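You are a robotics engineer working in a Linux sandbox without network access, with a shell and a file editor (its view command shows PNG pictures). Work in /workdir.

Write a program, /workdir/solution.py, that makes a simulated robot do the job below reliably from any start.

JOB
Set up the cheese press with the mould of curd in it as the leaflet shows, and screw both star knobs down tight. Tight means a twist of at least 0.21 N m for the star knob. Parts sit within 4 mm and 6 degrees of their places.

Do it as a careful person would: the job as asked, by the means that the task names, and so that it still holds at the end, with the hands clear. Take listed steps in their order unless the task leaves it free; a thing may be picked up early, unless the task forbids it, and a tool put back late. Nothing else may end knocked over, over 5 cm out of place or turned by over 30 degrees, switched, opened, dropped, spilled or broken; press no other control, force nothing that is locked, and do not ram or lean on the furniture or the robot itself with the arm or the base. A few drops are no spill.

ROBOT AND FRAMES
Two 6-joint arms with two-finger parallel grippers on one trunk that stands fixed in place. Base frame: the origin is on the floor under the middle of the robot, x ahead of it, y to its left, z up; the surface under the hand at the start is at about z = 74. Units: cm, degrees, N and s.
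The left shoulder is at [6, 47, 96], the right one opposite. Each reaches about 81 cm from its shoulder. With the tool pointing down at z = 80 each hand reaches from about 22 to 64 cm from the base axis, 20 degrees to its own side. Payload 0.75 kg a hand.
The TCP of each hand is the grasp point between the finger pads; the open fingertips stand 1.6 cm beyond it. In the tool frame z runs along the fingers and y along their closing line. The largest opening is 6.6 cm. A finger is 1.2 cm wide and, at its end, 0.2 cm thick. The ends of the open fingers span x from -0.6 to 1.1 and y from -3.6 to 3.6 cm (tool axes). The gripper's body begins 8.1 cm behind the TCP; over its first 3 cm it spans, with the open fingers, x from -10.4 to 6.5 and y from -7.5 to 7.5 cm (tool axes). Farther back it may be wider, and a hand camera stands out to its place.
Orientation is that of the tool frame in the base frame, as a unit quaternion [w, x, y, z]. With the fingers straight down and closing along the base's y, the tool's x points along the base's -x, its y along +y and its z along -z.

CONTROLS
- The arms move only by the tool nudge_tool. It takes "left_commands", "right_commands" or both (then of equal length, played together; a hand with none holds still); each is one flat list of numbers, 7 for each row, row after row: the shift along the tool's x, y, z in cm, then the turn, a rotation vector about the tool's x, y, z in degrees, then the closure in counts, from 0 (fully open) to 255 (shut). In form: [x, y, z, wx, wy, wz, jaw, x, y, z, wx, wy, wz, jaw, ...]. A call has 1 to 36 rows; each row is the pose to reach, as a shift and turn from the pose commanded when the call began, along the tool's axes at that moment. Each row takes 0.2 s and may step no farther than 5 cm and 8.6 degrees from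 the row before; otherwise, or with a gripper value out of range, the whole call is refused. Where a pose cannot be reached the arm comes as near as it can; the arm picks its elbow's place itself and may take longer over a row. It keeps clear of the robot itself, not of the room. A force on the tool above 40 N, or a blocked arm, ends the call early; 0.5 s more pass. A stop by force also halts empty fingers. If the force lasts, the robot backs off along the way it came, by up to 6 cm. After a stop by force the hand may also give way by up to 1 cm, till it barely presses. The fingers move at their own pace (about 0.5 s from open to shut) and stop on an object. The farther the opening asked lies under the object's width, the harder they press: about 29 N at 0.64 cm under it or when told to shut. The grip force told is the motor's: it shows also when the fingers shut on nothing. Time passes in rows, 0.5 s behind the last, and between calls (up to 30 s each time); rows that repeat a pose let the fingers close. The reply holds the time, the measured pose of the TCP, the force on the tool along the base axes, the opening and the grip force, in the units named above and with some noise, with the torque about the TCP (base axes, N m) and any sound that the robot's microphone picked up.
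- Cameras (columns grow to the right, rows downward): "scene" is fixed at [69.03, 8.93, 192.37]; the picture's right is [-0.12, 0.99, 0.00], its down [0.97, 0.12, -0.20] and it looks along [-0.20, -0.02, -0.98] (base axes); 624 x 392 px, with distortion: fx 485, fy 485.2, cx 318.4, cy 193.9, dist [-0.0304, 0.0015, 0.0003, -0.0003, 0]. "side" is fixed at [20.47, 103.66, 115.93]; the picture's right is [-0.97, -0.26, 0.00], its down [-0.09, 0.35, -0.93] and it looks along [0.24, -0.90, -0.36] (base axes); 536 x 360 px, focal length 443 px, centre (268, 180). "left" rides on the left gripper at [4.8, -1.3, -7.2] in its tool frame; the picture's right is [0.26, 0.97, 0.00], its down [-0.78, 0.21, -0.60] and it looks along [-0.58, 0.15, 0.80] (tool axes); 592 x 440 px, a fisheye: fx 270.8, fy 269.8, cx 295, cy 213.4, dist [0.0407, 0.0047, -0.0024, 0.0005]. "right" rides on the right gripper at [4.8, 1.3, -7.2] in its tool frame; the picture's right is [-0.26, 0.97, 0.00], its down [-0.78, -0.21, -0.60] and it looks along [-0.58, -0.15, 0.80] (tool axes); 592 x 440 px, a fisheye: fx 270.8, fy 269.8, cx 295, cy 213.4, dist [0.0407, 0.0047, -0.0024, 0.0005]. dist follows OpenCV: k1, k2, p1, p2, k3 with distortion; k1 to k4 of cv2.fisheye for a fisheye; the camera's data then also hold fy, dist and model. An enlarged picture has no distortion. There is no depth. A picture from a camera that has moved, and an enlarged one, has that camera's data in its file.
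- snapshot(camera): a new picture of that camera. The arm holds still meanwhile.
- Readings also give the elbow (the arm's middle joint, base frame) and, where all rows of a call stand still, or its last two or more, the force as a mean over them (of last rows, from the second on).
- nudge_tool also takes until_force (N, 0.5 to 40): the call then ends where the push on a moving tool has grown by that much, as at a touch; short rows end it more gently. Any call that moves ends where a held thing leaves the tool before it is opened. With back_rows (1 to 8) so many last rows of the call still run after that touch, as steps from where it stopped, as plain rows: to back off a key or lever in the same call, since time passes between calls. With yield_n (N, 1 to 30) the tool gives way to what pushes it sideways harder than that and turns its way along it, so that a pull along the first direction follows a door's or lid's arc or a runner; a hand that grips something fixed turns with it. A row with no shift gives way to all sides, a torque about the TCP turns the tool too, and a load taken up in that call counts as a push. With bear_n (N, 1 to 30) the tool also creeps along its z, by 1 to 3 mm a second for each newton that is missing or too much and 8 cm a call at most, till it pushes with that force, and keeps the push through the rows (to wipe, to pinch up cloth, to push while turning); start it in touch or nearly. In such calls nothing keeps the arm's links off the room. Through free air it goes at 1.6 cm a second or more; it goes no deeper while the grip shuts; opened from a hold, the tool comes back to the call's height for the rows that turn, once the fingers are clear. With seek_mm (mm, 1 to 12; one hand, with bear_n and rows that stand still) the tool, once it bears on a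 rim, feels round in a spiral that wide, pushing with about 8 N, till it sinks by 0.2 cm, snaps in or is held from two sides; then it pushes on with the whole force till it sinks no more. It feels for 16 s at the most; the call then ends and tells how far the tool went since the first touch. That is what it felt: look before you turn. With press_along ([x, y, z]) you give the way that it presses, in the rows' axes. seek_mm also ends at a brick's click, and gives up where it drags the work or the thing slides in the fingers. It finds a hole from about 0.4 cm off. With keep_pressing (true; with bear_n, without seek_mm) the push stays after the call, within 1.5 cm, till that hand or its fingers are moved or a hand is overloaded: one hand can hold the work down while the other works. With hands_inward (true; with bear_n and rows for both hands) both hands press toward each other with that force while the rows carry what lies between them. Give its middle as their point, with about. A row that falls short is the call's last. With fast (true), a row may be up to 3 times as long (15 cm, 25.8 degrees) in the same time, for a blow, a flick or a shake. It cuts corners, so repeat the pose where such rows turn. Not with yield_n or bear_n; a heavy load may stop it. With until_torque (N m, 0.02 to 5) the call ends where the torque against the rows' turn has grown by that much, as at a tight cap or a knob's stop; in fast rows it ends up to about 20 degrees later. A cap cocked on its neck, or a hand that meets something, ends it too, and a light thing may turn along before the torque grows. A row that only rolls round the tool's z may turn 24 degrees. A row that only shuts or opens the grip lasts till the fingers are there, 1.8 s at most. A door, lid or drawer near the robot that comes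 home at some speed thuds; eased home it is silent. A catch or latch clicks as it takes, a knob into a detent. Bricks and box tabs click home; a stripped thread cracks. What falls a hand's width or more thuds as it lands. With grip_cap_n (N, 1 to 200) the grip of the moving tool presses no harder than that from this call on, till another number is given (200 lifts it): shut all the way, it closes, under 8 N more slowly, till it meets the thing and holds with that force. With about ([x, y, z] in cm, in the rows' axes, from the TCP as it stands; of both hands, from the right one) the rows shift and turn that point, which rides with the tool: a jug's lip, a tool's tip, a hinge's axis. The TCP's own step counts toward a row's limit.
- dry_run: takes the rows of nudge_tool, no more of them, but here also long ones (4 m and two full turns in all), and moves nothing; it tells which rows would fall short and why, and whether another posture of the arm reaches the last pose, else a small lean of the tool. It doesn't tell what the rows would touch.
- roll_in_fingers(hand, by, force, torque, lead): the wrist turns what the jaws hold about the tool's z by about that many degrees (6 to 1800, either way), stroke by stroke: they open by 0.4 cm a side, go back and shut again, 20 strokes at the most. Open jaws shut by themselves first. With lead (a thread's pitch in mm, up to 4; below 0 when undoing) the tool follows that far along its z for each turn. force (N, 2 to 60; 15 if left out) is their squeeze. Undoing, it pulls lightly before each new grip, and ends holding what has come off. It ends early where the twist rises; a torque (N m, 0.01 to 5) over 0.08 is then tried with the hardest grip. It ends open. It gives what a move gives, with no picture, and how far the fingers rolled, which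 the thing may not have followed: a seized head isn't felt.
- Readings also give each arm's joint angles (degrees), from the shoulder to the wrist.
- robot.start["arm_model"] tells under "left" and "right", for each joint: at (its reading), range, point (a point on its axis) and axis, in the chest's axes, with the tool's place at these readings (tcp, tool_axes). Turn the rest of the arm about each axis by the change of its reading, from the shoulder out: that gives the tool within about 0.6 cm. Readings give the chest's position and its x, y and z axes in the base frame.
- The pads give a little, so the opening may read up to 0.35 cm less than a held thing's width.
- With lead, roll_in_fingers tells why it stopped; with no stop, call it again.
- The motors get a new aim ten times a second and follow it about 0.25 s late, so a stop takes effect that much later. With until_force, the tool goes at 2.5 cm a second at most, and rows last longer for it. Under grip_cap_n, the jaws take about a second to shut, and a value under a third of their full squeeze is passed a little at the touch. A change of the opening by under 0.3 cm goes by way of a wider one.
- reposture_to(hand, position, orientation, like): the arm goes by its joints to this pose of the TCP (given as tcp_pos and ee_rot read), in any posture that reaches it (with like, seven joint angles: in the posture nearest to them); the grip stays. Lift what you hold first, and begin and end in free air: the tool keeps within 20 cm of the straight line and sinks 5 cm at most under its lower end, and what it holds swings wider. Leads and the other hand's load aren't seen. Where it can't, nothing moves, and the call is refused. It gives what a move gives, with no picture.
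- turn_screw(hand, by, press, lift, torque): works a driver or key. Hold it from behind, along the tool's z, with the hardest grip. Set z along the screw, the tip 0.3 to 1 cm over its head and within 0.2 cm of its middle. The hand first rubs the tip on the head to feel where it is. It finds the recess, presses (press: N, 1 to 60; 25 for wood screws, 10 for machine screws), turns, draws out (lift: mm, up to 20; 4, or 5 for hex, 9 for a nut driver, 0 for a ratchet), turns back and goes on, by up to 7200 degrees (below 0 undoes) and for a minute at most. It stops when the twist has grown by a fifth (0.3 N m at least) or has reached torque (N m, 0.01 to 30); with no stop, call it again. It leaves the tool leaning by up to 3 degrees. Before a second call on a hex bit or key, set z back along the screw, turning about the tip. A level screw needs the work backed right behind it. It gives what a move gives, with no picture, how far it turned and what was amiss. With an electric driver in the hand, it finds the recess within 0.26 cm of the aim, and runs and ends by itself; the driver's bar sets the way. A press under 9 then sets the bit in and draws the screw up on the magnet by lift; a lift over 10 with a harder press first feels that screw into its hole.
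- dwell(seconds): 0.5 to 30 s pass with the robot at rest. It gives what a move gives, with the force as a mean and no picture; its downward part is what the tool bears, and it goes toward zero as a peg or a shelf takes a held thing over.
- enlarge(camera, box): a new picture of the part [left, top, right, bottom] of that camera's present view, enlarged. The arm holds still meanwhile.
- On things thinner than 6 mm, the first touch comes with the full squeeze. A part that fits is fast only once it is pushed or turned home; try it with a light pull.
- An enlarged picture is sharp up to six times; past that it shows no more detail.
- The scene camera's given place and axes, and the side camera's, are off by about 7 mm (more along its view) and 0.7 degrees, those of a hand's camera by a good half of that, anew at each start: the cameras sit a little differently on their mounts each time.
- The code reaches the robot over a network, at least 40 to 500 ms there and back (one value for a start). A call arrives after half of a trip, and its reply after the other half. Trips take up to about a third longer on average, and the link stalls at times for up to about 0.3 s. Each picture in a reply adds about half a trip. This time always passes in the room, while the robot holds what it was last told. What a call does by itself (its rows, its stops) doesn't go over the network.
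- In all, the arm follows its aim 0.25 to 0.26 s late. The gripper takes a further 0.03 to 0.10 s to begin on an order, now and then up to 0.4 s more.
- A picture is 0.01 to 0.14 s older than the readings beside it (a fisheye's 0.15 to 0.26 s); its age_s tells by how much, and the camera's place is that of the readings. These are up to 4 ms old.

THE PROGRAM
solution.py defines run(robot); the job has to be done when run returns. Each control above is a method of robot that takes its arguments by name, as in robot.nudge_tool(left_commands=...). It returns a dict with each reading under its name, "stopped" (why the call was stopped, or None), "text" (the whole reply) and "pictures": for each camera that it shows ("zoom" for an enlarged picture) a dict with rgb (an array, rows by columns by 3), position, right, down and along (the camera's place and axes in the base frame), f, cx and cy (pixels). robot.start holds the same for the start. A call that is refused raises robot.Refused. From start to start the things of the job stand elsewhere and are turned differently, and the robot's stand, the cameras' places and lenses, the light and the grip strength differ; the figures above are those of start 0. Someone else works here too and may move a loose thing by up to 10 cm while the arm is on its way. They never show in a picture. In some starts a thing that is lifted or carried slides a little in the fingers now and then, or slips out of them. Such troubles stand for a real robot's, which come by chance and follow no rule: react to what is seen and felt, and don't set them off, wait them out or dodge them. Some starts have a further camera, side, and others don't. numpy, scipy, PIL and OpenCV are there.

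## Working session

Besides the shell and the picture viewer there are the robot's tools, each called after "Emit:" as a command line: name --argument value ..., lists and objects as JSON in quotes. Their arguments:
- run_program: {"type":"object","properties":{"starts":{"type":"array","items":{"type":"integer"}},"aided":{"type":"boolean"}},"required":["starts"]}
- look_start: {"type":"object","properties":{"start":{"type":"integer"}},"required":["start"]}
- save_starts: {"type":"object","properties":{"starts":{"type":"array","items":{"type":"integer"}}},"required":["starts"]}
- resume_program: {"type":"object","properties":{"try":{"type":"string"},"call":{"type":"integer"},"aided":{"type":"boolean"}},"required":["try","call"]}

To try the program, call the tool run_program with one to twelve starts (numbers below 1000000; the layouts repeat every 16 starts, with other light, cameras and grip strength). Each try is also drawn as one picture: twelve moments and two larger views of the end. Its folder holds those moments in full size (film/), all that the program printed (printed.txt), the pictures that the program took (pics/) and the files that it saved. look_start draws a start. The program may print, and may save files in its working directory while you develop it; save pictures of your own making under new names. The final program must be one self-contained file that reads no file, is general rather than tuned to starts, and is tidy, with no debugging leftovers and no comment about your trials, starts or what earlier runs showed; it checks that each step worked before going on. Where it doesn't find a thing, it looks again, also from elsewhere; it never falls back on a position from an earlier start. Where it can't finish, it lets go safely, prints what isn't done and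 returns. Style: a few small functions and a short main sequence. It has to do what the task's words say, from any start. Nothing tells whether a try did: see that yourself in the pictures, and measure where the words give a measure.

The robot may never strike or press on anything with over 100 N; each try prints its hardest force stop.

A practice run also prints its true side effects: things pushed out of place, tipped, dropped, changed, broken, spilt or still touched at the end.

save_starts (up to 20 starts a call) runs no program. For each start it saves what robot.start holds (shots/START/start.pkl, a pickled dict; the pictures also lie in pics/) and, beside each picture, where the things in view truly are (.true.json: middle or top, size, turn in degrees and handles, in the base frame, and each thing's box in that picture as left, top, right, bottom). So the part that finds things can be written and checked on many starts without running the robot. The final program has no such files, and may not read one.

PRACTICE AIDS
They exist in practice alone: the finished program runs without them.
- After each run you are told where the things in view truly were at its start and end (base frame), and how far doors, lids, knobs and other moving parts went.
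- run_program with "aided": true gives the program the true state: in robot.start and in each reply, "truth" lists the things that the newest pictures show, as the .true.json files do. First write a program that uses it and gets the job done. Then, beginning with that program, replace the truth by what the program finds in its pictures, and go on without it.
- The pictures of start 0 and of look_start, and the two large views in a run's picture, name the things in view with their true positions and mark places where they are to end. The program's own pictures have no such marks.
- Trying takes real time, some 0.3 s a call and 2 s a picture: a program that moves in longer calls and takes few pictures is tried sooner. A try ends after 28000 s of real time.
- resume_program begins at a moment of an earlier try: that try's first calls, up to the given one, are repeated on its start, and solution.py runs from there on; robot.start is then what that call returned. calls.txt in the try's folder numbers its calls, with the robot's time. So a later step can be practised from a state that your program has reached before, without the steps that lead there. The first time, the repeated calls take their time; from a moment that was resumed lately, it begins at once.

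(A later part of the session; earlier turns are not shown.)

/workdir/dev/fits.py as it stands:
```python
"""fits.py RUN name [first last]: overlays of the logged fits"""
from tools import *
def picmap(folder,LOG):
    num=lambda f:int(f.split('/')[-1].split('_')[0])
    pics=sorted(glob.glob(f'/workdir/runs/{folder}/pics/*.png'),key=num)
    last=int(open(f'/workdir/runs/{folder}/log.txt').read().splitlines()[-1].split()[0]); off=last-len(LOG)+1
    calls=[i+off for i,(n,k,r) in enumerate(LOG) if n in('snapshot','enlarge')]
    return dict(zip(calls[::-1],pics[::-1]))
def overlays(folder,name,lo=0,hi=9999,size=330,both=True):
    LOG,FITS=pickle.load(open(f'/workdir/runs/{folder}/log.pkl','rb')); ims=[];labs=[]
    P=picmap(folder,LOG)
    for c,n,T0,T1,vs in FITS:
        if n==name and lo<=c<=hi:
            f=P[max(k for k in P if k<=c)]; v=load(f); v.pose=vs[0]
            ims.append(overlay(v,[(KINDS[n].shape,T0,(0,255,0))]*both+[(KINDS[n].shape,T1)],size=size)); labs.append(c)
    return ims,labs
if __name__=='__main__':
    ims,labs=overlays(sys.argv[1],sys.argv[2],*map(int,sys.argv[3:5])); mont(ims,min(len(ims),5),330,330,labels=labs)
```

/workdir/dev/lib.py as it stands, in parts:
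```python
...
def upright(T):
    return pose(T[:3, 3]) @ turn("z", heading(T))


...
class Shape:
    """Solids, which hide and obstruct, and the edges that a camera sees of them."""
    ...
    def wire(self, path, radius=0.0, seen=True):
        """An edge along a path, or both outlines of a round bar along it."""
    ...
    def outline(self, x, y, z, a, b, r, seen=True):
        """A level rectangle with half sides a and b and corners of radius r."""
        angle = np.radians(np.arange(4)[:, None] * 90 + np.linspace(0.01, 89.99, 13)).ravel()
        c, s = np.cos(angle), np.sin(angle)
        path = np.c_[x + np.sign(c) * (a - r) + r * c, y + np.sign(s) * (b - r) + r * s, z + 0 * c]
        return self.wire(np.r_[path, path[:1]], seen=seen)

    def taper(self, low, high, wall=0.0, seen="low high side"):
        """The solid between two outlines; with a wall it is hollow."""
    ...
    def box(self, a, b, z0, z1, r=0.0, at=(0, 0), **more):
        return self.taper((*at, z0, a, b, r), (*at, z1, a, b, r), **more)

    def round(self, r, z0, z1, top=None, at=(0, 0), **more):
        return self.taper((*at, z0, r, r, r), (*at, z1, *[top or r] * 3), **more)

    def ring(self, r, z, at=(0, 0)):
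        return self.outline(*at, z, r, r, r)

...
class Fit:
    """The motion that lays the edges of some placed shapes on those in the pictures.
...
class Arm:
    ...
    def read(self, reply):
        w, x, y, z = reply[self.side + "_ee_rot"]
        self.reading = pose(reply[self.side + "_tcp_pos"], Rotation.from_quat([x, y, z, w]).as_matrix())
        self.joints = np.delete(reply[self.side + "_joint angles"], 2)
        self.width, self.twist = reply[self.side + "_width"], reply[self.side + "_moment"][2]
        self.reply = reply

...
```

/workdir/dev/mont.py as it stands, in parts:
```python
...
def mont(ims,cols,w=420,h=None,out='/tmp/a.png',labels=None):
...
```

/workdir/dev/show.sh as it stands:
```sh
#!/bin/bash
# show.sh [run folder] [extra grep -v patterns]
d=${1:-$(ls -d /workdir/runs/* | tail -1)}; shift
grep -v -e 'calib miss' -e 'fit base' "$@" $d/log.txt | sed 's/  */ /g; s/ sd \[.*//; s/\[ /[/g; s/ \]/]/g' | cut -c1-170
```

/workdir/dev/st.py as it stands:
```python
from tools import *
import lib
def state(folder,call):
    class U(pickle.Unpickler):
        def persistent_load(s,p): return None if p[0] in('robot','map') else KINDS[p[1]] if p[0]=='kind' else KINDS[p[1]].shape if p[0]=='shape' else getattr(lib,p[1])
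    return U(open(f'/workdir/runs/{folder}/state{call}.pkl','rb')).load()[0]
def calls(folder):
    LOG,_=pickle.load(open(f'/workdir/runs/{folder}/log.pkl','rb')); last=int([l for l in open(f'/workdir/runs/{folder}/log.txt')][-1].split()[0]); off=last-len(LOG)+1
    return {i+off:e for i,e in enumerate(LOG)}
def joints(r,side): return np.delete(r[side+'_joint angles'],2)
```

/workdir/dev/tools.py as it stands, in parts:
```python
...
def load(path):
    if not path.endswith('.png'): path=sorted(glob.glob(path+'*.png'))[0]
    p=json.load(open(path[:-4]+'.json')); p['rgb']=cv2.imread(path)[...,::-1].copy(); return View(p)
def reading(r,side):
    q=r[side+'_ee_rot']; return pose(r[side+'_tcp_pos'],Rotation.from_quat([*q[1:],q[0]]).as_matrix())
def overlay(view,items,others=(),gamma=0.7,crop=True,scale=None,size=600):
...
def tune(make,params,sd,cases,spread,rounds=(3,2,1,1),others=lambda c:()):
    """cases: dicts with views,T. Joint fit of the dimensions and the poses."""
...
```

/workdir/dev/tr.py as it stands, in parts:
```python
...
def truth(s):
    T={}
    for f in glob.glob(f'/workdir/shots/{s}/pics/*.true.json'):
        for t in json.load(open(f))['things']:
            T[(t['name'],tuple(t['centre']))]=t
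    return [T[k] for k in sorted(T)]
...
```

```bash
cd /workdir; cat > /tmp/r.py <<'E'
import sys; sys.path.insert(0,'/workdir/dev')
from st import *
C=calls('020_start5')
for c in list(range(163,168))+list(range(281,289)):
    n,k,r=C[c]
    if n!='nudge_tool' or 'right_commands' not in k: continue
    T=reading(r,'right'); print(c,len(k['right_commands'])//7,'%.1f'%r['time'],np.round(T[:3,3],2),'w',r['right_width'],r['right_finger_force'],'F',r['right_contact_force'],[ (t['centre'],t['tilt']) for t in r['truth'] if t['name'] in (('follower',) if c<200 else ('cross bar',))])
print(C[286][2]['text'][:900])
E
python3 /tmp/r.py | sed 's/  */ /g'; dev/show.sh runs/020_start5 -e jaw -e survey -e PUT -e fit -e settled| sed -n '/^166/,/^206/p;/^286/,/^315/p' | cut -c1-110 | grep moved; dev/show.sh runs/020_start4 -e survey | sed -n '/^ *50/,/^ *63/p'
```

```text
163 2 263.6 [ 39.9 -39.81 77.89] w 2.08 20.0 F [1.8, -0.1, 4.6] [([40.2, -39.4, 76.0], 0)]
164 5 265.2 [ 39.85 -39.79 83.81] w 0.01 16.2 F [0.1, 1.2, -4.8] [([40.3, -39.4, 76.0], 0)]
165 2 265.9 [ 39.86 -39.78 83.84] w 0.01 15.7 F [-1.8, 0.4, -0.3] [([40.3, -39.4, 76.0], 0)]
167 2 267.4 [ 39.86 -39.78 83.84] w 3.81 0.1 F [-1.4, 0.0, -0.5] [([40.3, -39.4, 76.0], 0)]
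281 2 416.4 [29.29 0.45 76.28] w 5.66 0.1 F [1.6, 2.4, -3.2] [([30.8, 4.1, 75.0], 0)]
282 2 417.6 [29.29 0.45 76.33] w 3.92 20.0 F [1.6, 4.6, -0.1] [([30.8, 4.1, 75.0], 0)]
283 5 419.1 [29.35 0.39 82.15] w 3.92 20.2 F [-0.1, 0.2, -5.0] [([30.8, 4.1, 80.8], 0)]
284 2 420.1 [29.37 0.4 82.2 ] w 3.92 20.0 F [0.6, 0.7, -4.2] [([30.8, 4.1, 80.9], 0)]
286 16 422.8 [32.49 -2.12 95.85] w 0.0 16.2 F [0.3, 1.3, 2.3] [([30.4, 2.7, 75.0], 0)]
287 2 424.2 [32.41 -2.04 95.64] w 5.65 0.0 F [-0.3, 0.1, 1.5] [([30.4, 2.7, 75.0], 0)]
288 24 429.6 [ 30.27 -70.03 107.16] w 5.65 0.0 F [3.5, -2.6, 0.3] [([30.4, 2.7, 75.0], 0)]
time: 422.8
left_tcp_pos: [29.74, 69.83, 107.58]
left_ee_rot: [-0.01, -0.379, 0.925, -0.005]
left_contact_force: [0.7, 0.5, 1.3]
left_moment: [-0.07, 0.12, 0.0]
left_width: 5.56
left_finger_force: 0.1
left_joint angles: [-44.0, -4.8, 0.0, 92.6, 0.1, 93.5, 0.5]
left_elbow: [8.68, 49.71, 126.13]
right_tcp_pos: [32.49, -2.12, 95.85]
right_ee_rot: [-0.011, -0.383, 0.924, 0.0]
right_contact_force: [0.3, 1.3, 2.3]
right_moment: [-0.17, 0.05, 0.0]
right_width: 0.0
right_finger_force: 16.2
right_joint angles: [59.2, 36.1, 0.0, 55.6, 0.7, 89.3, 14.2]
right_elbow: [17.41, -27.78, 116.5]
right joints allow a turn about the tool's z of: [160.0, -180.0]
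chest position: [0.01, 0.01, 95.99]
chest axes: [[1.0, 0.0, 0.0], [0.0, 1.0, 0.0], [0.0, 0.0, 1.0]]
stopped in row 8 (right hand): the held thing left the tool; the commanded pose is now the measured one
179 moved [-0.32 -0.1 -0.51 -0.32 1.12 -0.] F [1.0, -0.1, 2.4]
180 moved [-0.05 -0.06 -0.41 -0.04 0.46 0.15] F [-1.9, -0.9, 0.9]
181 moved [-0.19 -0.1 -0.33 -0.1 0.65 -0.27] F [0.3, -0.1, 1.8]
182 moved [0.06 0.02 -0.14 0.07 -0.13 0.23] F [-2.6, 0.1, 0.6]
184 moved [-0.27 -0.01 -0.47 0.08 0.83 0.03] F [1.0, 0.1, -3.3]
190 moved [0.08 -0.01 -0.06 0.22 0.22 -0.04] F [1.0, 1.0, 1.6]
201 moved [-0.14 0.08 -0.06 0.17 0.16 0.09] F [2.3, 1.3, 1.2]
202 moved [-0.11 -0.06 -0.5 -0.17 0.39 0.] F [0.9, 1.4, 6.2]
204 moved [0.07 -0.15 -0.54 -0.32 0.52 -0.18] F [-0.5, 0.7, -2.9]
299 moved [0.33 -0.22 0.28 -0.36 -0.42 -0.04] F [-0.2, 2.5, 1.8]
301 moved [0.2 0.11 0.49 0.48 -0.31 -0.29] F [-3.4, -6.6, 1.0]
302 moved [0.04 -0.21 -0.1 -0.41 0.14 -0.29] F [5.1, 9.0, -2.6]
305 moved [0.06 0.1 0.3 0.09 -0.27 0.23] F [1.6, 1.5, -4.5]
311 moved [-0. -0.04 0.22 -0.15 -0.15 -0.06] F [9.6, 7.6, 0.5]
 50 fit whey pan match 0.5 n 146 moved [0.1 -0.01 -0.14 0.09 0.15 0.34]
 50 fit whey pan match 0.69 n 133 moved [-0.67 0.18 -1.72 -1.69 -0. 0.06]
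 51 moved [0.06 -0.13 0.2 -0.11 -0.15 -0.07] F [6.9, -11.7, -2.5]
 53 fit whey pan match 0.68 n 135 moved [0.16 0. -0. -0.01 -0.02 0.02]
 53 fit whey pan match 0.67 n 137 moved [0.15 0. 0.01 -0.08 -0.02 -0.03]
 58 settled [-0. 0.05 -0.33 0.45 -0.14 0.08]
 59 moved [-0.09 -0.07 0.13 0.09 -0.22 -0.03] F [1.3, -2.0, 1.3]
 59 LOWER True [0.09 0.07 -0.63] elbow 49.8 F 1.3
 60 jaw 1.9 -> 1.92
 61 moved [-0.01 0.1 -0.19 0.12 0.12 -0.03] F [-0.7, 0.3, -3.8]
 63 fit whey pan match 0.61 n 183 moved [-0.28 -0.01 -0.07 -0.08 -0.4 -1.13]
500 jaw 0 -> 3.13
501 STROKE right 62 120.02 21.89 3.13 0.12 [0.07 -0.13 0.12]
502 jaw 4.7 -> 4.67
503 settled [0.03 0.02 -0.03 -0.06 -0.23 -0.05]
504 jaw 0 -> 3.14
505 STROKE right 62 120.07 21.85 3.14 0.1 [0.1 -0.2 0.02]
506 jaw 4.7 -> 4.73
507 settled [0.03 -0.01 0.01 0.07 -0.11 0.01]
508 jaw 0 -> 3.15
509 STROKE right 62 120.05 21.81 3.15 0.13 [0.02 -0.14 0.07]
510 jaw 4.7 -> 4.75
511 settled [-0.03 -0.05 0.01 0.01 0.01 -0.09]
512 jaw 0 -> 3.13
513 STROKE right 62 119.66 21.77 3.13 0.12 [-0.03 -0.1 -0.08]
514 jaw 4.7 -> 4.72
515 settled [0. -0.02 -0.01 -0.08 0.21 0.09]
516 jaw 0 -> 3.12
517 STROKE right 62 120.37 21.72 3.12 0.1 [0.08 -0.14 0.02]
518 jaw 4.7 -> 4.73
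519 moved [0.03 -0.02 0.03 0.04 -0.18 0.14] F [-8.1, -9.8, -3.9]
520 jaw 4.7 -> 4.73
524 fit star knob match 0.78 n 171 moved [-0.02 0.02 0.24 0. 0. 0.16]
524 fit star knob match 0.8 n 171 moved [-0.03 0.02 0.25 0. 0. 0.17]
525 moved [0.02 -0.1 0.05 0.05 -0.19 -0.04] F [5.3, 7.2, 1.4]
525 settled [0.02 -0.1 0.05 0.05 -0.19 -0.04]
526 moved [0.04 -0.08 -0.12 -0.18 0.19 -0.17] F [1.7, 1.2, 2.4]
526 settled [0.04 -0.08 -0.12 -0.18 0.19 -0.17]
532 settled [0.04 0.07 -0.28 0.16 -0.03 -0.07]
533 jaw 0 -> 3.14
535 STROKE right 92 179.41 22.29 3.14 0.03 [-0.04 -0.1 -0.19]
536 jaw 4.7 -> 4.66
537 settled [0.08 -0.01 -0. 0.07 0.03 0.31]
538 jaw 0 -> 3.15
540 STROKE right 92 180.49 22.23 3.15 0.05 [-0.04 -0.03 0.14]
541 jaw 4.7 -> 4.66
542 settled [0.05 0.01 0.09 0.29 -0. -0.09]
543 jaw 0 -> 3.16
545 STROKE right 92 179.8 22.17 3.16 0.04 [-0.07 -0.06 0.15]
546 jaw 4.7 -> 4.63
547 settled [0.06 -0.03 0.03 -0.12 -0.08 -0.26]
548 jaw 0 -> 3.17
550 STROKE right 92 179.77 22.1 3.17 0.06 [-0.03 -0.01 0.12]
551 jaw 4.7 -> 4.63
552 settled [0. 0.02 0.1 0.07 0.02 0.05]
553 jaw 0 -> 3.17
555 STROKE right 92 180.33 22.04 3.17 0.08 [-0.06 -0.05 0.13]
556 jaw 4.7 -> 4.67
557 settled [0.02 -0.04 0.03 -0.07 0. 0.13]
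558 jaw 0 -> 3.15
560 STROKE right 92 179.9 21.98 3.15 0.01 [-0.05 -0.04 0.12]
561 jaw 4.7 -> 4.65
562 settled [0.01 -0.04 0.08 0.21 0.05 -0.2]
563 jaw 0 -> 3.17
565 STROKE right 92 179.98 21.92 3.17 0.05 [-0.07 0.01 0.17]
566 jaw 4.7 -> 4.65
567 settled [0. -0.06 0.09 0.04 0.16 0.22]
568 jaw 0 -> 3.16
570 STROKE right 92 180.0 21.85 3.16 0.09 [-0.06 0.01 0.16]
571 jaw 4.7 -> 4.64
572 moved [-0.05 -0.12 0.03 -0.14 -0.03 -0.04] F [-0.2, -0.4, -3.7]
572 TRUTH [('spring', [50.9, -10.0, 93.3], 78.0, 0), ('washer', [51.0, -10.0, 95.1], -54.0, 0), ('knob', [50.9, -10.1, 96.7], 64.0, 0)]
572 TRUTH [('spring', [31.0, -9.8, 93.3], 78.0, 0), ('washer', [30.9, -9.8, 95.1], -47.0, 0), ('knob', [30.9, -9.8, 96.7], -125.0, 0)]
572 CHECKPOINT 572 round
573 jaw 4.7 -> 4.64
577 fit star knob match 0.42 n 180 moved [0.03 -0.02 -0.03 0. 0. -8.41]
577 fit star knob match 0.78 n 181 moved [-0.01 -0.07 0.06 0. 0. -8.69]
578 moved [-0.02 -0. -0.16 0.05 0.26 -0.23] F [12.6, 6.8, 2.8]
578 settled [-0.02 -0. -0.16 0.05 0.26 -0.23]
579 moved [0.08 0.06 -0.2 -0.09 0.54 -0.23] F [7.9, 4.6, 1.8]
583 settled [-0.02 0.01 -0.07 -0.29 0.18 0.1]
584 settled [-0.01 -0. -0.02 -0.19 0.03 -0.02]
585 jaw 0 -> 3.15
586 STROKE right 62 110.75 21.74 3.15 0.07 [0.14 -0.18 0.05]
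587 jaw 4.7 -> 4.67
588 settled [0.08 -0.03 0.01 0.06 -0.07 -0.19]
589 jaw 0 -> 3.15
590 STROKE right 62 120.37 21.7 3.15 0.07 [0.07 -0.21 -0.01]
591 jaw 4.7 -> 4.65
592 settled [0.01 -0. 0.07 -0.08 -0.21 0.23]
593 jaw 0 -> 3.15
594 STROKE right 62 120.07 21.66 3.15 0.09 [0.1 -0.22 0.05]
595 jaw 4.7 -> 4.65
596 settled [0.09 0.02 -0.01 -0.04 0.13 0.04]
597 jaw 0 -> 3.17
598 STROKE right 62 119.93 21.62 3.17 0.14 [0.13 -0.24 -0.05]
599 jaw 4.7 -> 4.67
600 settled [0.04 0.02 0.1 -0.08 -0.11 -0.14]
601 jaw 0 -> 3.18
602 STROKE right 62 120.03 21.58 3.18 0.12 [0.06 -0.17 0.01]
603 jaw 4.7 -> 4.66
604 settled [0.13 -0. 0.04 0.01 -0.07 -0.22]
605 jaw 0 -> 3.17
606 STROKE right 62 119.78 21.53 3.17 0.13 [0.08 -0.14 -0.02]
607 jaw 4.7 -> 4.67
608 moved [0.04 -0.01 0.04 0.03 -0.15 0.15] F [-8.1, -9.3, -2.9]
609 jaw 4.7 -> 4.67
613 fit star knob match 0.76 n 170 moved [-0.04 0.02 0.01 0. 0. -2.58]
613 fit star knob match 0.85 n 170 moved [-0.04 0.01 0.01 0. 0. -2.66]
614 moved [0.1 -0.04 -0.06 -0.04 -0.05 0.05] F [5.1, 6.5, 2.5]
614 settled [0.1 -0.04 -0.06 -0.04 -0.05 0.05]
615 moved [-0.1 0.03 0.01 0.18 -0.09 -0.06] F [0.8, 1.0, 3.3]
616 settled [-0.07 0.07 0.11 0.26 -0.14 -0.06]
617 settled [0.06 0.06 0.16 0.29 -0.28 -0.15]
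618 jaw 0 -> 3.15
620 STROKE right 92 177.52 21.8 3.15 0.07 [-0.13 -0.09 0.18]
621 jaw 4.7 -> 4.66
622 settled [0.02 -0.05 0.05 -0.07 0.07 0.21]
623 jaw 0 -> 3.15
624 STOPPED nudge_tool stopped in row 18 (right hand): the torque grew by the amount asked; the commanded pose is now the measured one
624 STROKE right 92 74.32 21.74 3.15 -0.17 [0.05 -0.11 0.01]
625 jaw 4.7 -> 4.66
626 moved [-0. -0.05 -1.07 -0.99 0.7 -0.33] F [-0.6, -0.1, -3.5]
626 TRUTH [('spring', [50.9, -10.0, 93.2], 77.0, 0), ('washer', [51.0, -10.0, 95.0], -56.0, 0), ('knob', [50.9, -10.1, 96.4], 70.0, 0)]
626 TRUTH [('spring', [31.0, -9.7, 93.4], 77.0, 0), ('washer', [31.0, -9.7, 95.2], -48.0, 0), ('knob', [30.9, -9.8, 96.6], -18.0, 0)]
626 CHECKPOINT 626 round
627 jaw 4.7 -> 4.66
631 fit star knob match 0.7 n 169 moved [-0.04 -0.06 -0.02 0. 0. -3.74]
```

```bash
cd /workdir; cat > dev/t_knob.py <<'E'
from fits import *
cases=[];held=[]
for folder in ('020_start5','020_start8','020_start4'):
    LOG,FITS=pickle.load(open(f'/workdir/runs/{folder}/log.pkl','rb')); P=picmap(folder,LOG); seen=[]
    for c,n,T0,T1,vs in FITS:
        if n=='star knob' and abs(T1[2,3]-74)<.01 and len(vs)==1 and sum(norm(T1[:2,3]-s)<1 for s in seen)<2 and c not in [k['c'] for k in cases]:
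            v=load(P[max(k for k in P if k<=c)]); v.pose=vs[0]; cases.append(dict(views=[v],T=T1,c=c)); seen.append(T1[:2,3])
print(len(cases))
def make(r0,r1,r2,z0,z1,hub):
    shape = Shape(0.12).round(hub, 0, z0, seen="low side").round(r0-r1+r2-.02, z0, z1, seen="")
    angle = np.radians(np.arange(0, 361, 3))
    rim = (r0 + r1 * np.cos(6 * angle)+r2*np.cos(12*angle))[:, None] * np.c_[np.cos(angle), np.sin(angle)]
    for z in (z0, z1): shape.wire(np.c_[rim, 0 * angle + z])
    R=r0+r1+r2
    for lobe in rim[:-1:20]: shape.round(0.45, z0, z1, at=lobe * (1 - 0.45 / R), seen="")
    return shape
p=dict(r0=1.6,r1=.145,r2=0,z0=1.09,z1=2.1,hub=.9)
p=tune(make,p,{'*':.08},cases,[.2,.2,.01,0,0,4],rounds=(4,3,2,1,1))
mont([overlay(c['views'][0],[(make(**p),c['T'])],size=400) for c in cases[:8]],4,400,400)
E
cd dev; timeout 300 python3 t_knob.py
```

```text
10
match 0.87 r0=1.604(0.001) r1=0.142(0.000) r2=0.000(0.000) z0=1.099(0.009) z1=2.099(0.008) hub=0.905(0.006)
```

```bash
cd /workdir; cat > dev/t_dims.py <<'E'
from fits import *
def gather(name,folders=('020_start5','020_start8','020_start4')):
  cases=[]
  for folder in folders:
    LOG,FITS=pickle.load(open(f'/workdir/runs/{folder}/log.pkl','rb')); P=picmap(folder,LOG); seen=[]
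    for c,n,T0,T1,vs in FITS:
        if n==name and min(abs(T1[2,3]-74),abs(T1[2,3]-75.8))<.001 and len(vs)==1 and (folder,c) not in seen:
            v=load(P[max(k for k in P if k<=c)]); v.pose=vs[0]; cases.append(dict(views=[v],T=T1,c=c)); seen.append((folder,c))
  return cases
def spring(r,w,z0,z1):
    shape = Shape(0.15, detail=0.035).round(r+w, z0-.05, z1+.05, wall=2*w, seen="side")
    angle = np.radians(np.arange(0, 361, 10))
    for z in (z0,z1): shape.wire(np.c_[r * np.cos(angle), r * np.sin(angle), 0 * angle + z], w)
    return shape
M={'washer':(lambda r,h,i:Shape(0.12).round(r,0,h).ring(i,h),dict(r=1.4,h=.5,i=.58)),
 'spring':(spring,dict(r=.665,w=.085,z0=.2,z1=3.)),
 'whey pan':(lambda a,b,h,r,w,a0,b0,z0:Shape(0.4).taper((0,0,z0,a0,b0,r),(0,0,h,a,b,r),wall=w,seen="low high").box(6.7,5.2,0,.25,.6,seen=""),dict(a=6.97,b=5.48,h=2.4,r=.6,w=.24,a0=6.97,b0=5.48,z0=0)),
 'cross bar':(lambda a,b,h,r:Shape(0.3).box(a,b,0,h).ring(r,h,(10,0)).ring(r,h,(-10,0)),dict(a=12,b=2,h=1.97,r=.5)),
 'pressing block':(lambda r,h:Shape(.25).round(r,0,h),dict(r=2.4,h=5.6)),
 'follower':(lambda R,h,r,H,t:Shape(0.25).round(R,0,h).round(r,h,H-.2,seen="high side").round(r,H-.2,H,t,seen="high"),dict(R=3.6,h=.69,r=1.1,H=4,t=.9)),
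 'mould':(lambda R,h,w,R0:Shape(0.3).round(R0,0,h,R,wall=w).round(3.82,0,5.1,seen=""),dict(R=4.1,h=7.2,w=.24,R0=4.1))}
ims=[]
for n in sys.argv[1:] or M:
    make,p=M[n]; cases=gather(n); print(n,len(cases),end=' ')
    p=tune(make,p,{'*':.08},cases,[.2,.2,.01,0,0,2],rounds=(3,2,1,1))
    ims+=[overlay(c['views'][0],[(make(**p),c['T'])],size=330) for c in cases[:2]]
mont(ims,5,330,330)
E
cd dev; timeout 400 python3 t_dims.py
```

```text
washer 6 match 0.83 r=1.408(0.001) h=0.396(0.007) i=0.572(0.001)
spring 6 match 0.57 r=0.653(0.002) w=0.098(0.001) z0=0.293(0.050) z1=3.081(0.039)
whey pan 4 match 0.60 a=7.012(0.031) b=5.503(0.024) h=2.336(0.056) r=0.597(0.035) w=0.234(0.004) a0=7.038(0.071) b0=5.351(0.028) z0=0.132(0.078)
cross bar 6 match 0.95 a=12.042(0.013) b=2.036(0.003) h=1.931(0.020) r=0.469(0.007)
pressing block 3 match 0.67 r=2.416(0.003) h=5.485(0.008)
follower 4 match 0.72 R=3.642(0.013) h=0.618(0.057) r=1.044(0.006) H=3.937(0.046) t=0.940(0.006)
mould 3 match 0.74 R=4.111(0.017) h=7.171(0.055) w=0.335(0.005) R0=4.096(0.023)
```

View /tmp/a.png

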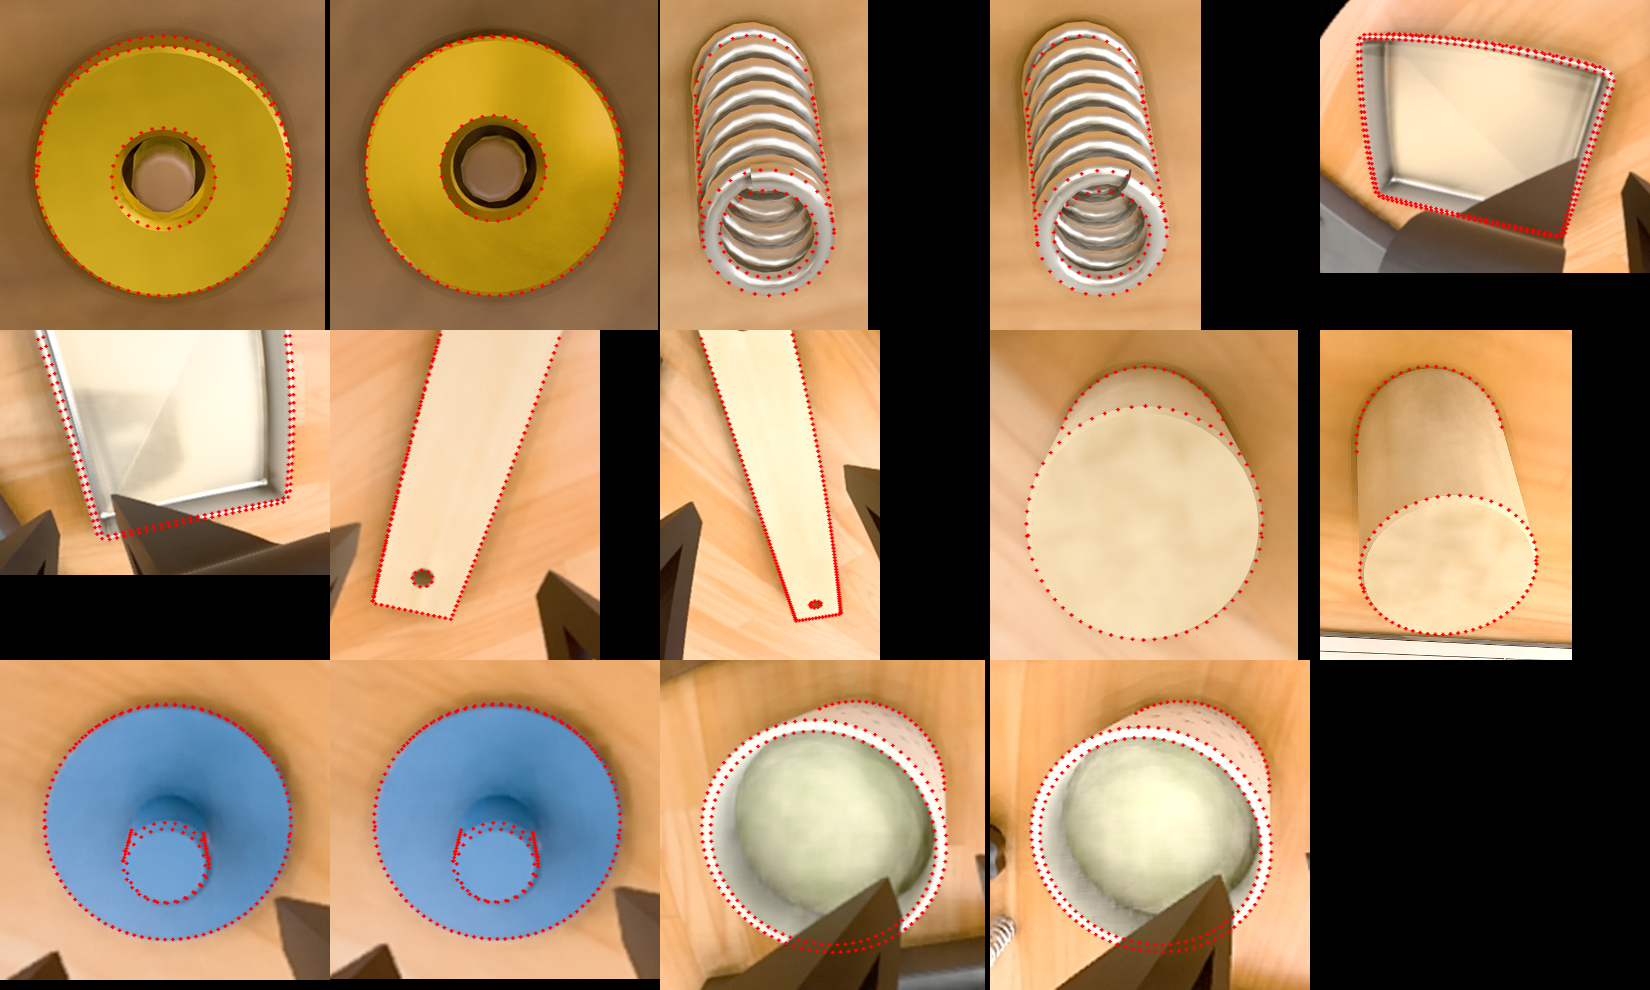

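```bash
cd /workdir; dev/show.sh runs/020_start4 -e survey -e jaw| awk '$1>=44 && $1<=64' | cut -c1-110; python3 - <<'E'
import sys; sys.path.insert(0,'/workdir/dev')
from st import *
from fits import *
C=calls('020_start4')
for c in (45,47,49,53,58,59,60,63): print(c,reading(C[c][2],'left')[:3,3] if 'left_tcp_pos' in C[c][2] else '',[(t['centre'],t['tilt']) for t in C[c][2].get('truth',[]) if t['name']=='whey pan'])
ims,labs=overlays('020_start4','whey pan',44,63,size=420,both=False); mont(ims[:8],4,420,330,labels=labs)
E
```

```text
 45 moved [0.15 -0.15 0.21 -0.18 -0.2 -0.4] F [-0.7, 1.0, -4.4]
 47 fit whey pan match 0.61 n 146 moved [-0.08 0.02 -0.09 -0.65 0.01 0.13]
 47 fit whey pan match 0.53 n 141 moved [-0.46 0.02 -0.88 -6.85 2.09 0.62]
 50 fit whey pan match 0.5 n 146 moved [0.1 -0.01 -0.14 0.09 0.15 0.34]
 50 fit whey pan match 0.69 n 133 moved [-0.67 0.18 -1.72 -1.69 -0. 0.06]
 51 moved [0.06 -0.13 0.2 -0.11 -0.15 -0.07] F [6.9, -11.7, -2.5]
 53 fit whey pan match 0.68 n 135 moved [0.16 0. -0. -0.01 -0.02 0.02]
 53 fit whey pan match 0.67 n 137 moved [0.15 0. 0.01 -0.08 -0.02 -0.03]
 58 settled [-0. 0.05 -0.33 0.45 -0.14 0.08]
 59 moved [-0.09 -0.07 0.13 0.09 -0.22 -0.03] F [1.3, -2.0, 1.3]
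 59 LOWER True [0.09 0.07 -0.63] elbow 49.8 F 1.3
 61 moved [-0.01 0.1 -0.19 0.12 0.12 -0.03] F [-0.7, 0.3, -3.8]
 63 fit whey pan match 0.61 n 183 moved [-0.28 -0.01 -0.07 -0.08 -0.4 -1.13]
 63 fit whey pan match 0.76 n 186 moved [-0.41 0.05 0.36 0.05 3.43 -1.25]
 63 PUT ['base']
 63 TRUTH [('base', [40.9, -9.9, 85.2], 179.0, 0), ('pan', [40.6, -9.8, 78.8], -2.0, 4)]
 63 PLAN whey pan [40.82 -10.41 77.46] right lean 0.0 cost 0.1 grip [3.35 -5.36 2.55] to [41.33 -10.5 77.1]
45 [39.79 20.47 82.03] [([46.0, 17.5, 80.9], 1)]
47  [([46.0, 17.5, 81.0], 1)]
49 [37.3  -3.92 82.9 ] [([40.7, -9.6, 81.9], 0)]
53  [([40.3, -9.5, 82.2], 1)]
58 [37.02 -3.94 83.54] [([40.4, -9.7, 82.7], 2)]
59 [37.1  -3.76 80.39] [([40.5, -9.6, 79.5], 1)]
60 [37.09 -3.74 80.35] [([40.6, -9.8, 78.8], 4)]
63  [([40.6, -9.8, 78.8], 4)]
```

View /tmp/a.png

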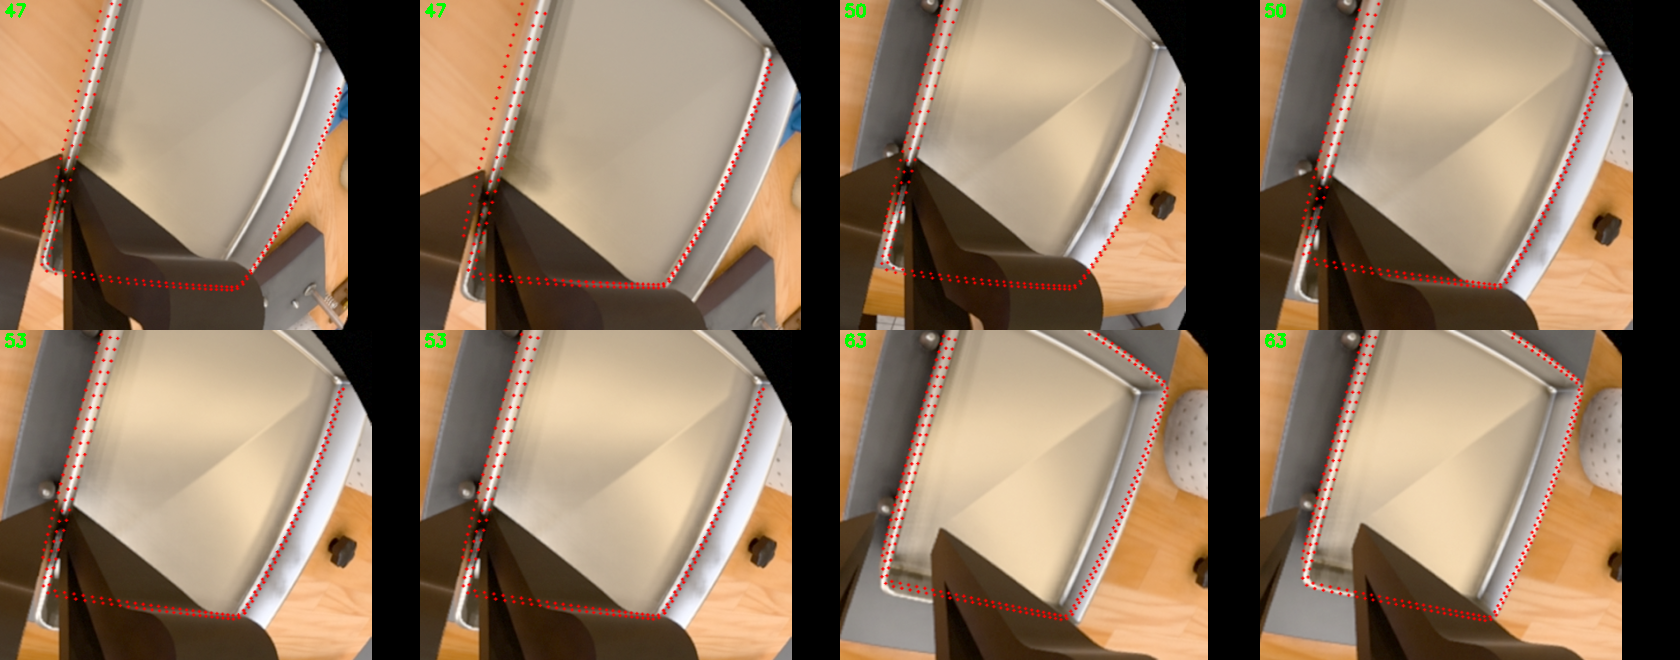

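```bash
cd /workdir; dev/show.sh runs/020_start4 -e survey | awk '$1>=33 && $1<=45' | cut -c1-110; cat > /tmp/r.py <<'E'
import sys; sys.path.insert(0,'/workdir/dev'); sys.argv=sys.argv[:1]
from fits import *
def gather(name,folders=('020_start5','020_start8','020_start4','017_start0','017_start5')):
  cases=[]
  for folder in folders:
    LOG,FITS=pickle.load(open(f'/workdir/runs/{folder}/log.pkl','rb')); P=picmap(folder,LOG); seen=[]
    for c,n,T0,T1,vs in FITS:
        if n==name and abs(T0[2,3]-74)<.001 and len(vs)==1 and (folder,c) not in seen:
            v=load(P[max(k for k in P if k<=c)]); v.pose=vs[0]; T1=upright(T1); T1[2,3]=74; cases.append(dict(views=[v],T=T1,c=c)); seen.append((folder,c))
  return cases
cases=gather('whey pan'); print(len(cases))
make=lambda a,b,h,r,w,d,z0,w0:Shape(0.4).box(a,b,0,h,r,wall=w,seen="high").box(6.7,5.2,0,.15,.6,seen="").wire(Shape(.2).outline(0,0,z0,a-d,b-d,.4).points,w0)
p=tune(make,dict(a=7,b=5.5,h=2.36,r=.6,w=.24,d=.4,z0=.3,w0=.06),{'*':.1,'w0':.02},cases,[.2,.2,.01,0,0,2],rounds=(4,3,2,1,1))
mont([overlay(c['views'][0],[(make(**p),c['T'])],size=540) for c in cases[:6]],3,540,440)
E
python3 /tmp/r.py
```

```text
 33 CHECKPOINT 33 ready
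 33 PLAN whey pan [46.56 16.6 74.] left lean 10.0 cost 6.89 grip [-3.48 5.36 2.48] to [41.23 -10.47 77.1]
 34 jaw 1.9 -> 1.92
 37 fit whey pan match 0.61 n 194 moved [0.01 -0.14 0. 0. 0. 0.27]
 37 fit whey pan match 0.61 n 194 moved [0.01 -0.14 0. 0. 0. 0.29]
 38 moved [-0.06 -0.02 -0.04 -0.11 0.13 0.22] F [0.6, -1.8, 2.1]
 38 settled [-0.06 -0.02 -0.04 -0.11 0.13 0.22]
 39 moved [-0.12 -0.03 -0.04 0.31 0.17 -0.31] F [0.2, -0.8, 2.8]
 43 settled [0.07 -0.05 0.21 0.07 0.13 0.06]
 44 jaw 0 -> 0.24
 45 moved [0.15 -0.15 0.21 -0.18 -0.2 -0.4] F [-0.7, 1.0, -4.4]
20
match 0.61 a=6.941(0.022) b=5.524(0.018) h=2.167(0.043) r=0.750(0.001) w=0.016(0.002) d=0.183(0.008) z0=0.083(0.050) w0=0.039(0.019)
```

View /tmp/a.png

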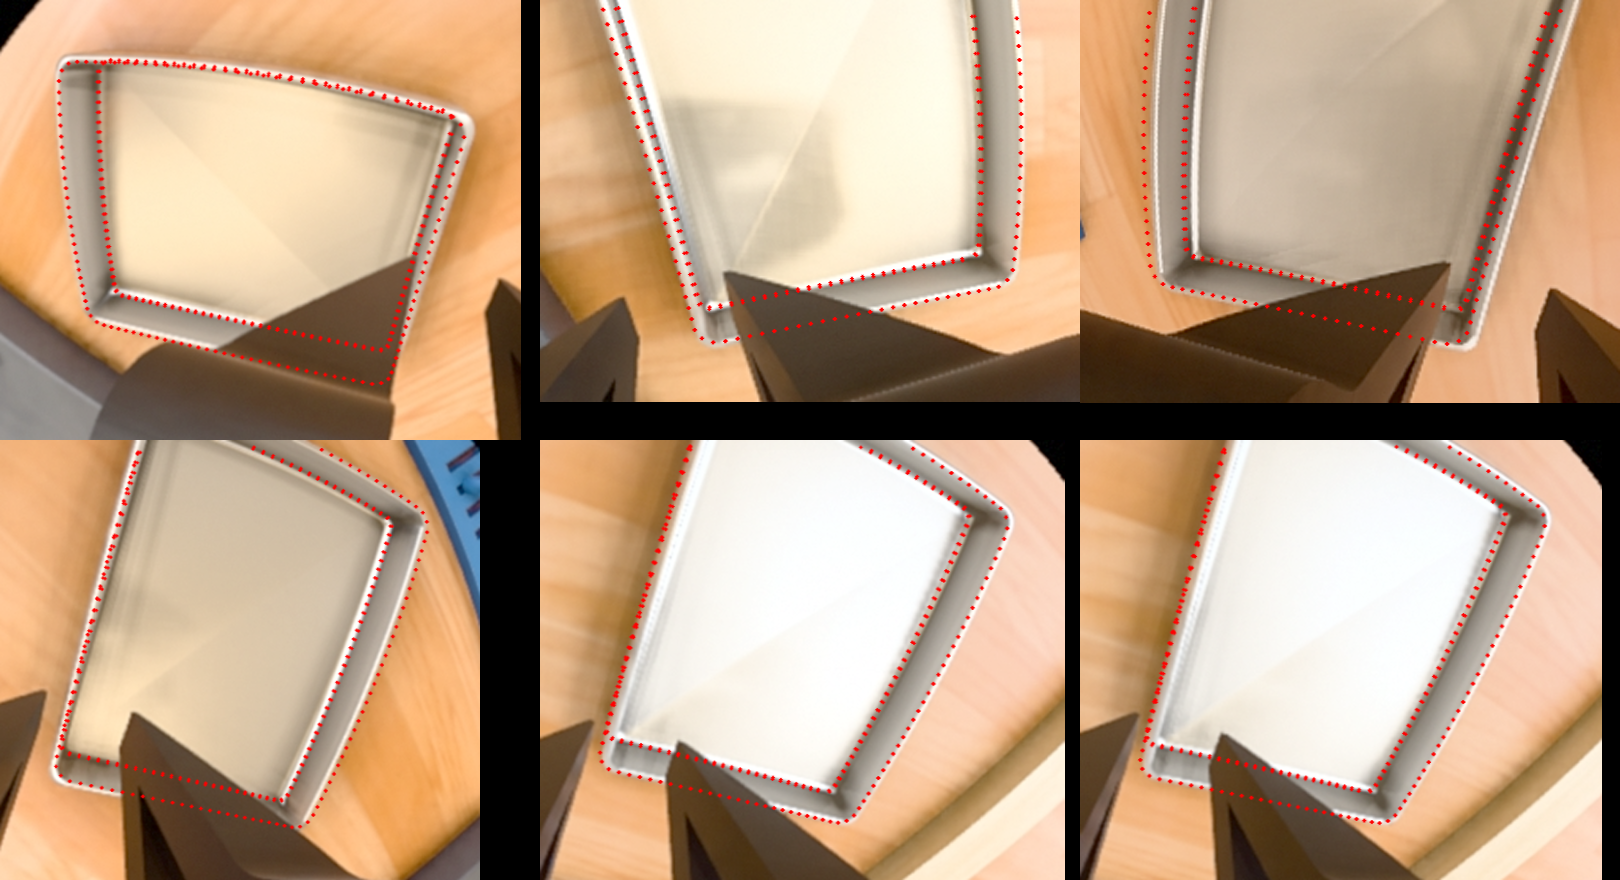

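```bash
cd /workdir; python3 - <<'E'
s=open('/tmp/r.py').read()
s=s[:s.index('make=')]+'''
print([t['size'] for t in truth(0) if 'pan' in t['name']])
ring=lambda *o:(lambda p:np.r_[p,p[:1]])(Shape(.1).outline(0,0,*o).points)
def make(a,b,h,r,w,d,z0,w0):
    s=Shape(0.4).box(a+w-.02,b+w-.02,0,h,r+w,wall=2*w-.04,seen="low").box(6.7,5.2,0,.1,.6,seen="")
    return s.wire(ring(h,a,b,r),w).wire(ring(z0,a-d,b-d,.3),w0)
p=dict(a=6.88,b=5.38,h=2.28,r=.5,w=.12,d=.2,z0=.3,w0=.06)
for it in range(2):
    sh=make(**p); ms=[]
    for c in cases:
        f=Fit([(sh,c['T'])],[.35,.35,0,0,0,2],c['T'],c['views']); c['T']=f.pose; ms.append(f.match)
    print(np.round(ms,2))
    p=tune(make,p,{'*':.06,'w0':.01,'w':.01},cases,[.1,.1,.01,0,0,1],rounds=(1.5,1,1))
mont([overlay(c['views'][0],[(make(**p),c['T'])],size=540) for c in cases[:6]],3,540,440)
'''
open('/tmp/r.py','w').write(s)
E
python3 /tmp/r.py
```

```text
20
[[14.0, 11.0, 2.4]]
[0.48 0.55 0.54 0.53 0.59 0.56 0.58 0.56 0.51 0.5  0.57 0.6  0.58 0.54 0.59 0.52 0.52 0.5  0.53 0.54]
match 0.59 a=6.736(0.010) b=5.270(0.008) h=2.560(0.019) r=0.498(0.013) w=0.104(0.001) d=0.215(0.003) z0=0.627(0.023) w0=0.025(0.001)
[0.5  0.62 0.6  0.59 0.66 0.62 0.65 0.62 0.57 0.56 0.62 0.67 0.63 0.6  0.65 0.57 0.57 0.48 0.52 0.66]
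match 0.60 a=6.682(0.010) b=5.214(0.008) h=2.693(0.019) r=0.518(0.014) w=0.100(0.001) d=0.212(0.002) z0=0.724(0.023) w0=0.004(0.001)
```

```bash
cd /workdir; python3 - <<'E'
s=open('/tmp/r.py').read()
s=s[:s.index('print([t')]+'''
cases=cases[:4]+cases[4::4]
def make(a,b,h,r,w,d,z0):
    s=Shape(0.4).box(a,b,0,h,r,wall=w,seen="low high").box(6.7,5.2,0,.1,.6,seen="")
    return s.outline(0,0,z0,a-d,b-d,.3) if d else s
def score(p):
    sh=make(**p); return np.array([Fit([(sh,c['T'])],[.35,.35,0,0,0,2],c['T'],c['views']).match for c in cases])
p=dict(a=6.97,b=5.48,h=2.4,r=.6,w=.24,d=0,z0=.25); print(score(p))
p['d']=.3; best=score(p).mean()
for step in (.1,.05,.025):
    for n in ('d','z0','h','w','a','b'):
        for k in (-1,1):
            while True:
                q=dict(p); q[n]+=k*step; m=score(q).mean()
                if m<=best+.002: break
                p,best=q,m
    print(p,best)
print(score(p))
'''
open('/tmp/r2.py','w').write(s)
E
timeout 500 python3 /tmp/r2.py
```

```text
20
[0.583 0.706 0.589 0.521 0.62  0.61  0.661 0.591]
{'a': 6.87, 'b': 5.48, 'h': 2.4, 'r': 0.6, 'w': 0.24, 'd': -2.7755575615628914e-17, 'z0': 0.25} 0.6341538717853092
{'a': 6.87, 'b': 5.48, 'h': 2.35, 'r': 0.6, 'w': 0.24, 'd': -2.7755575615628914e-17, 'z0': 0.25} 0.6437393456143528
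{'a': 6.87, 'b': 5.48, 'h': 2.35, 'r': 0.6, 'w': 0.24, 'd': -2.7755575615628914e-17, 'z0': 0.25} 0.6437393456143528
[0.583 0.676 0.597 0.571 0.695 0.656 0.704 0.662]
```

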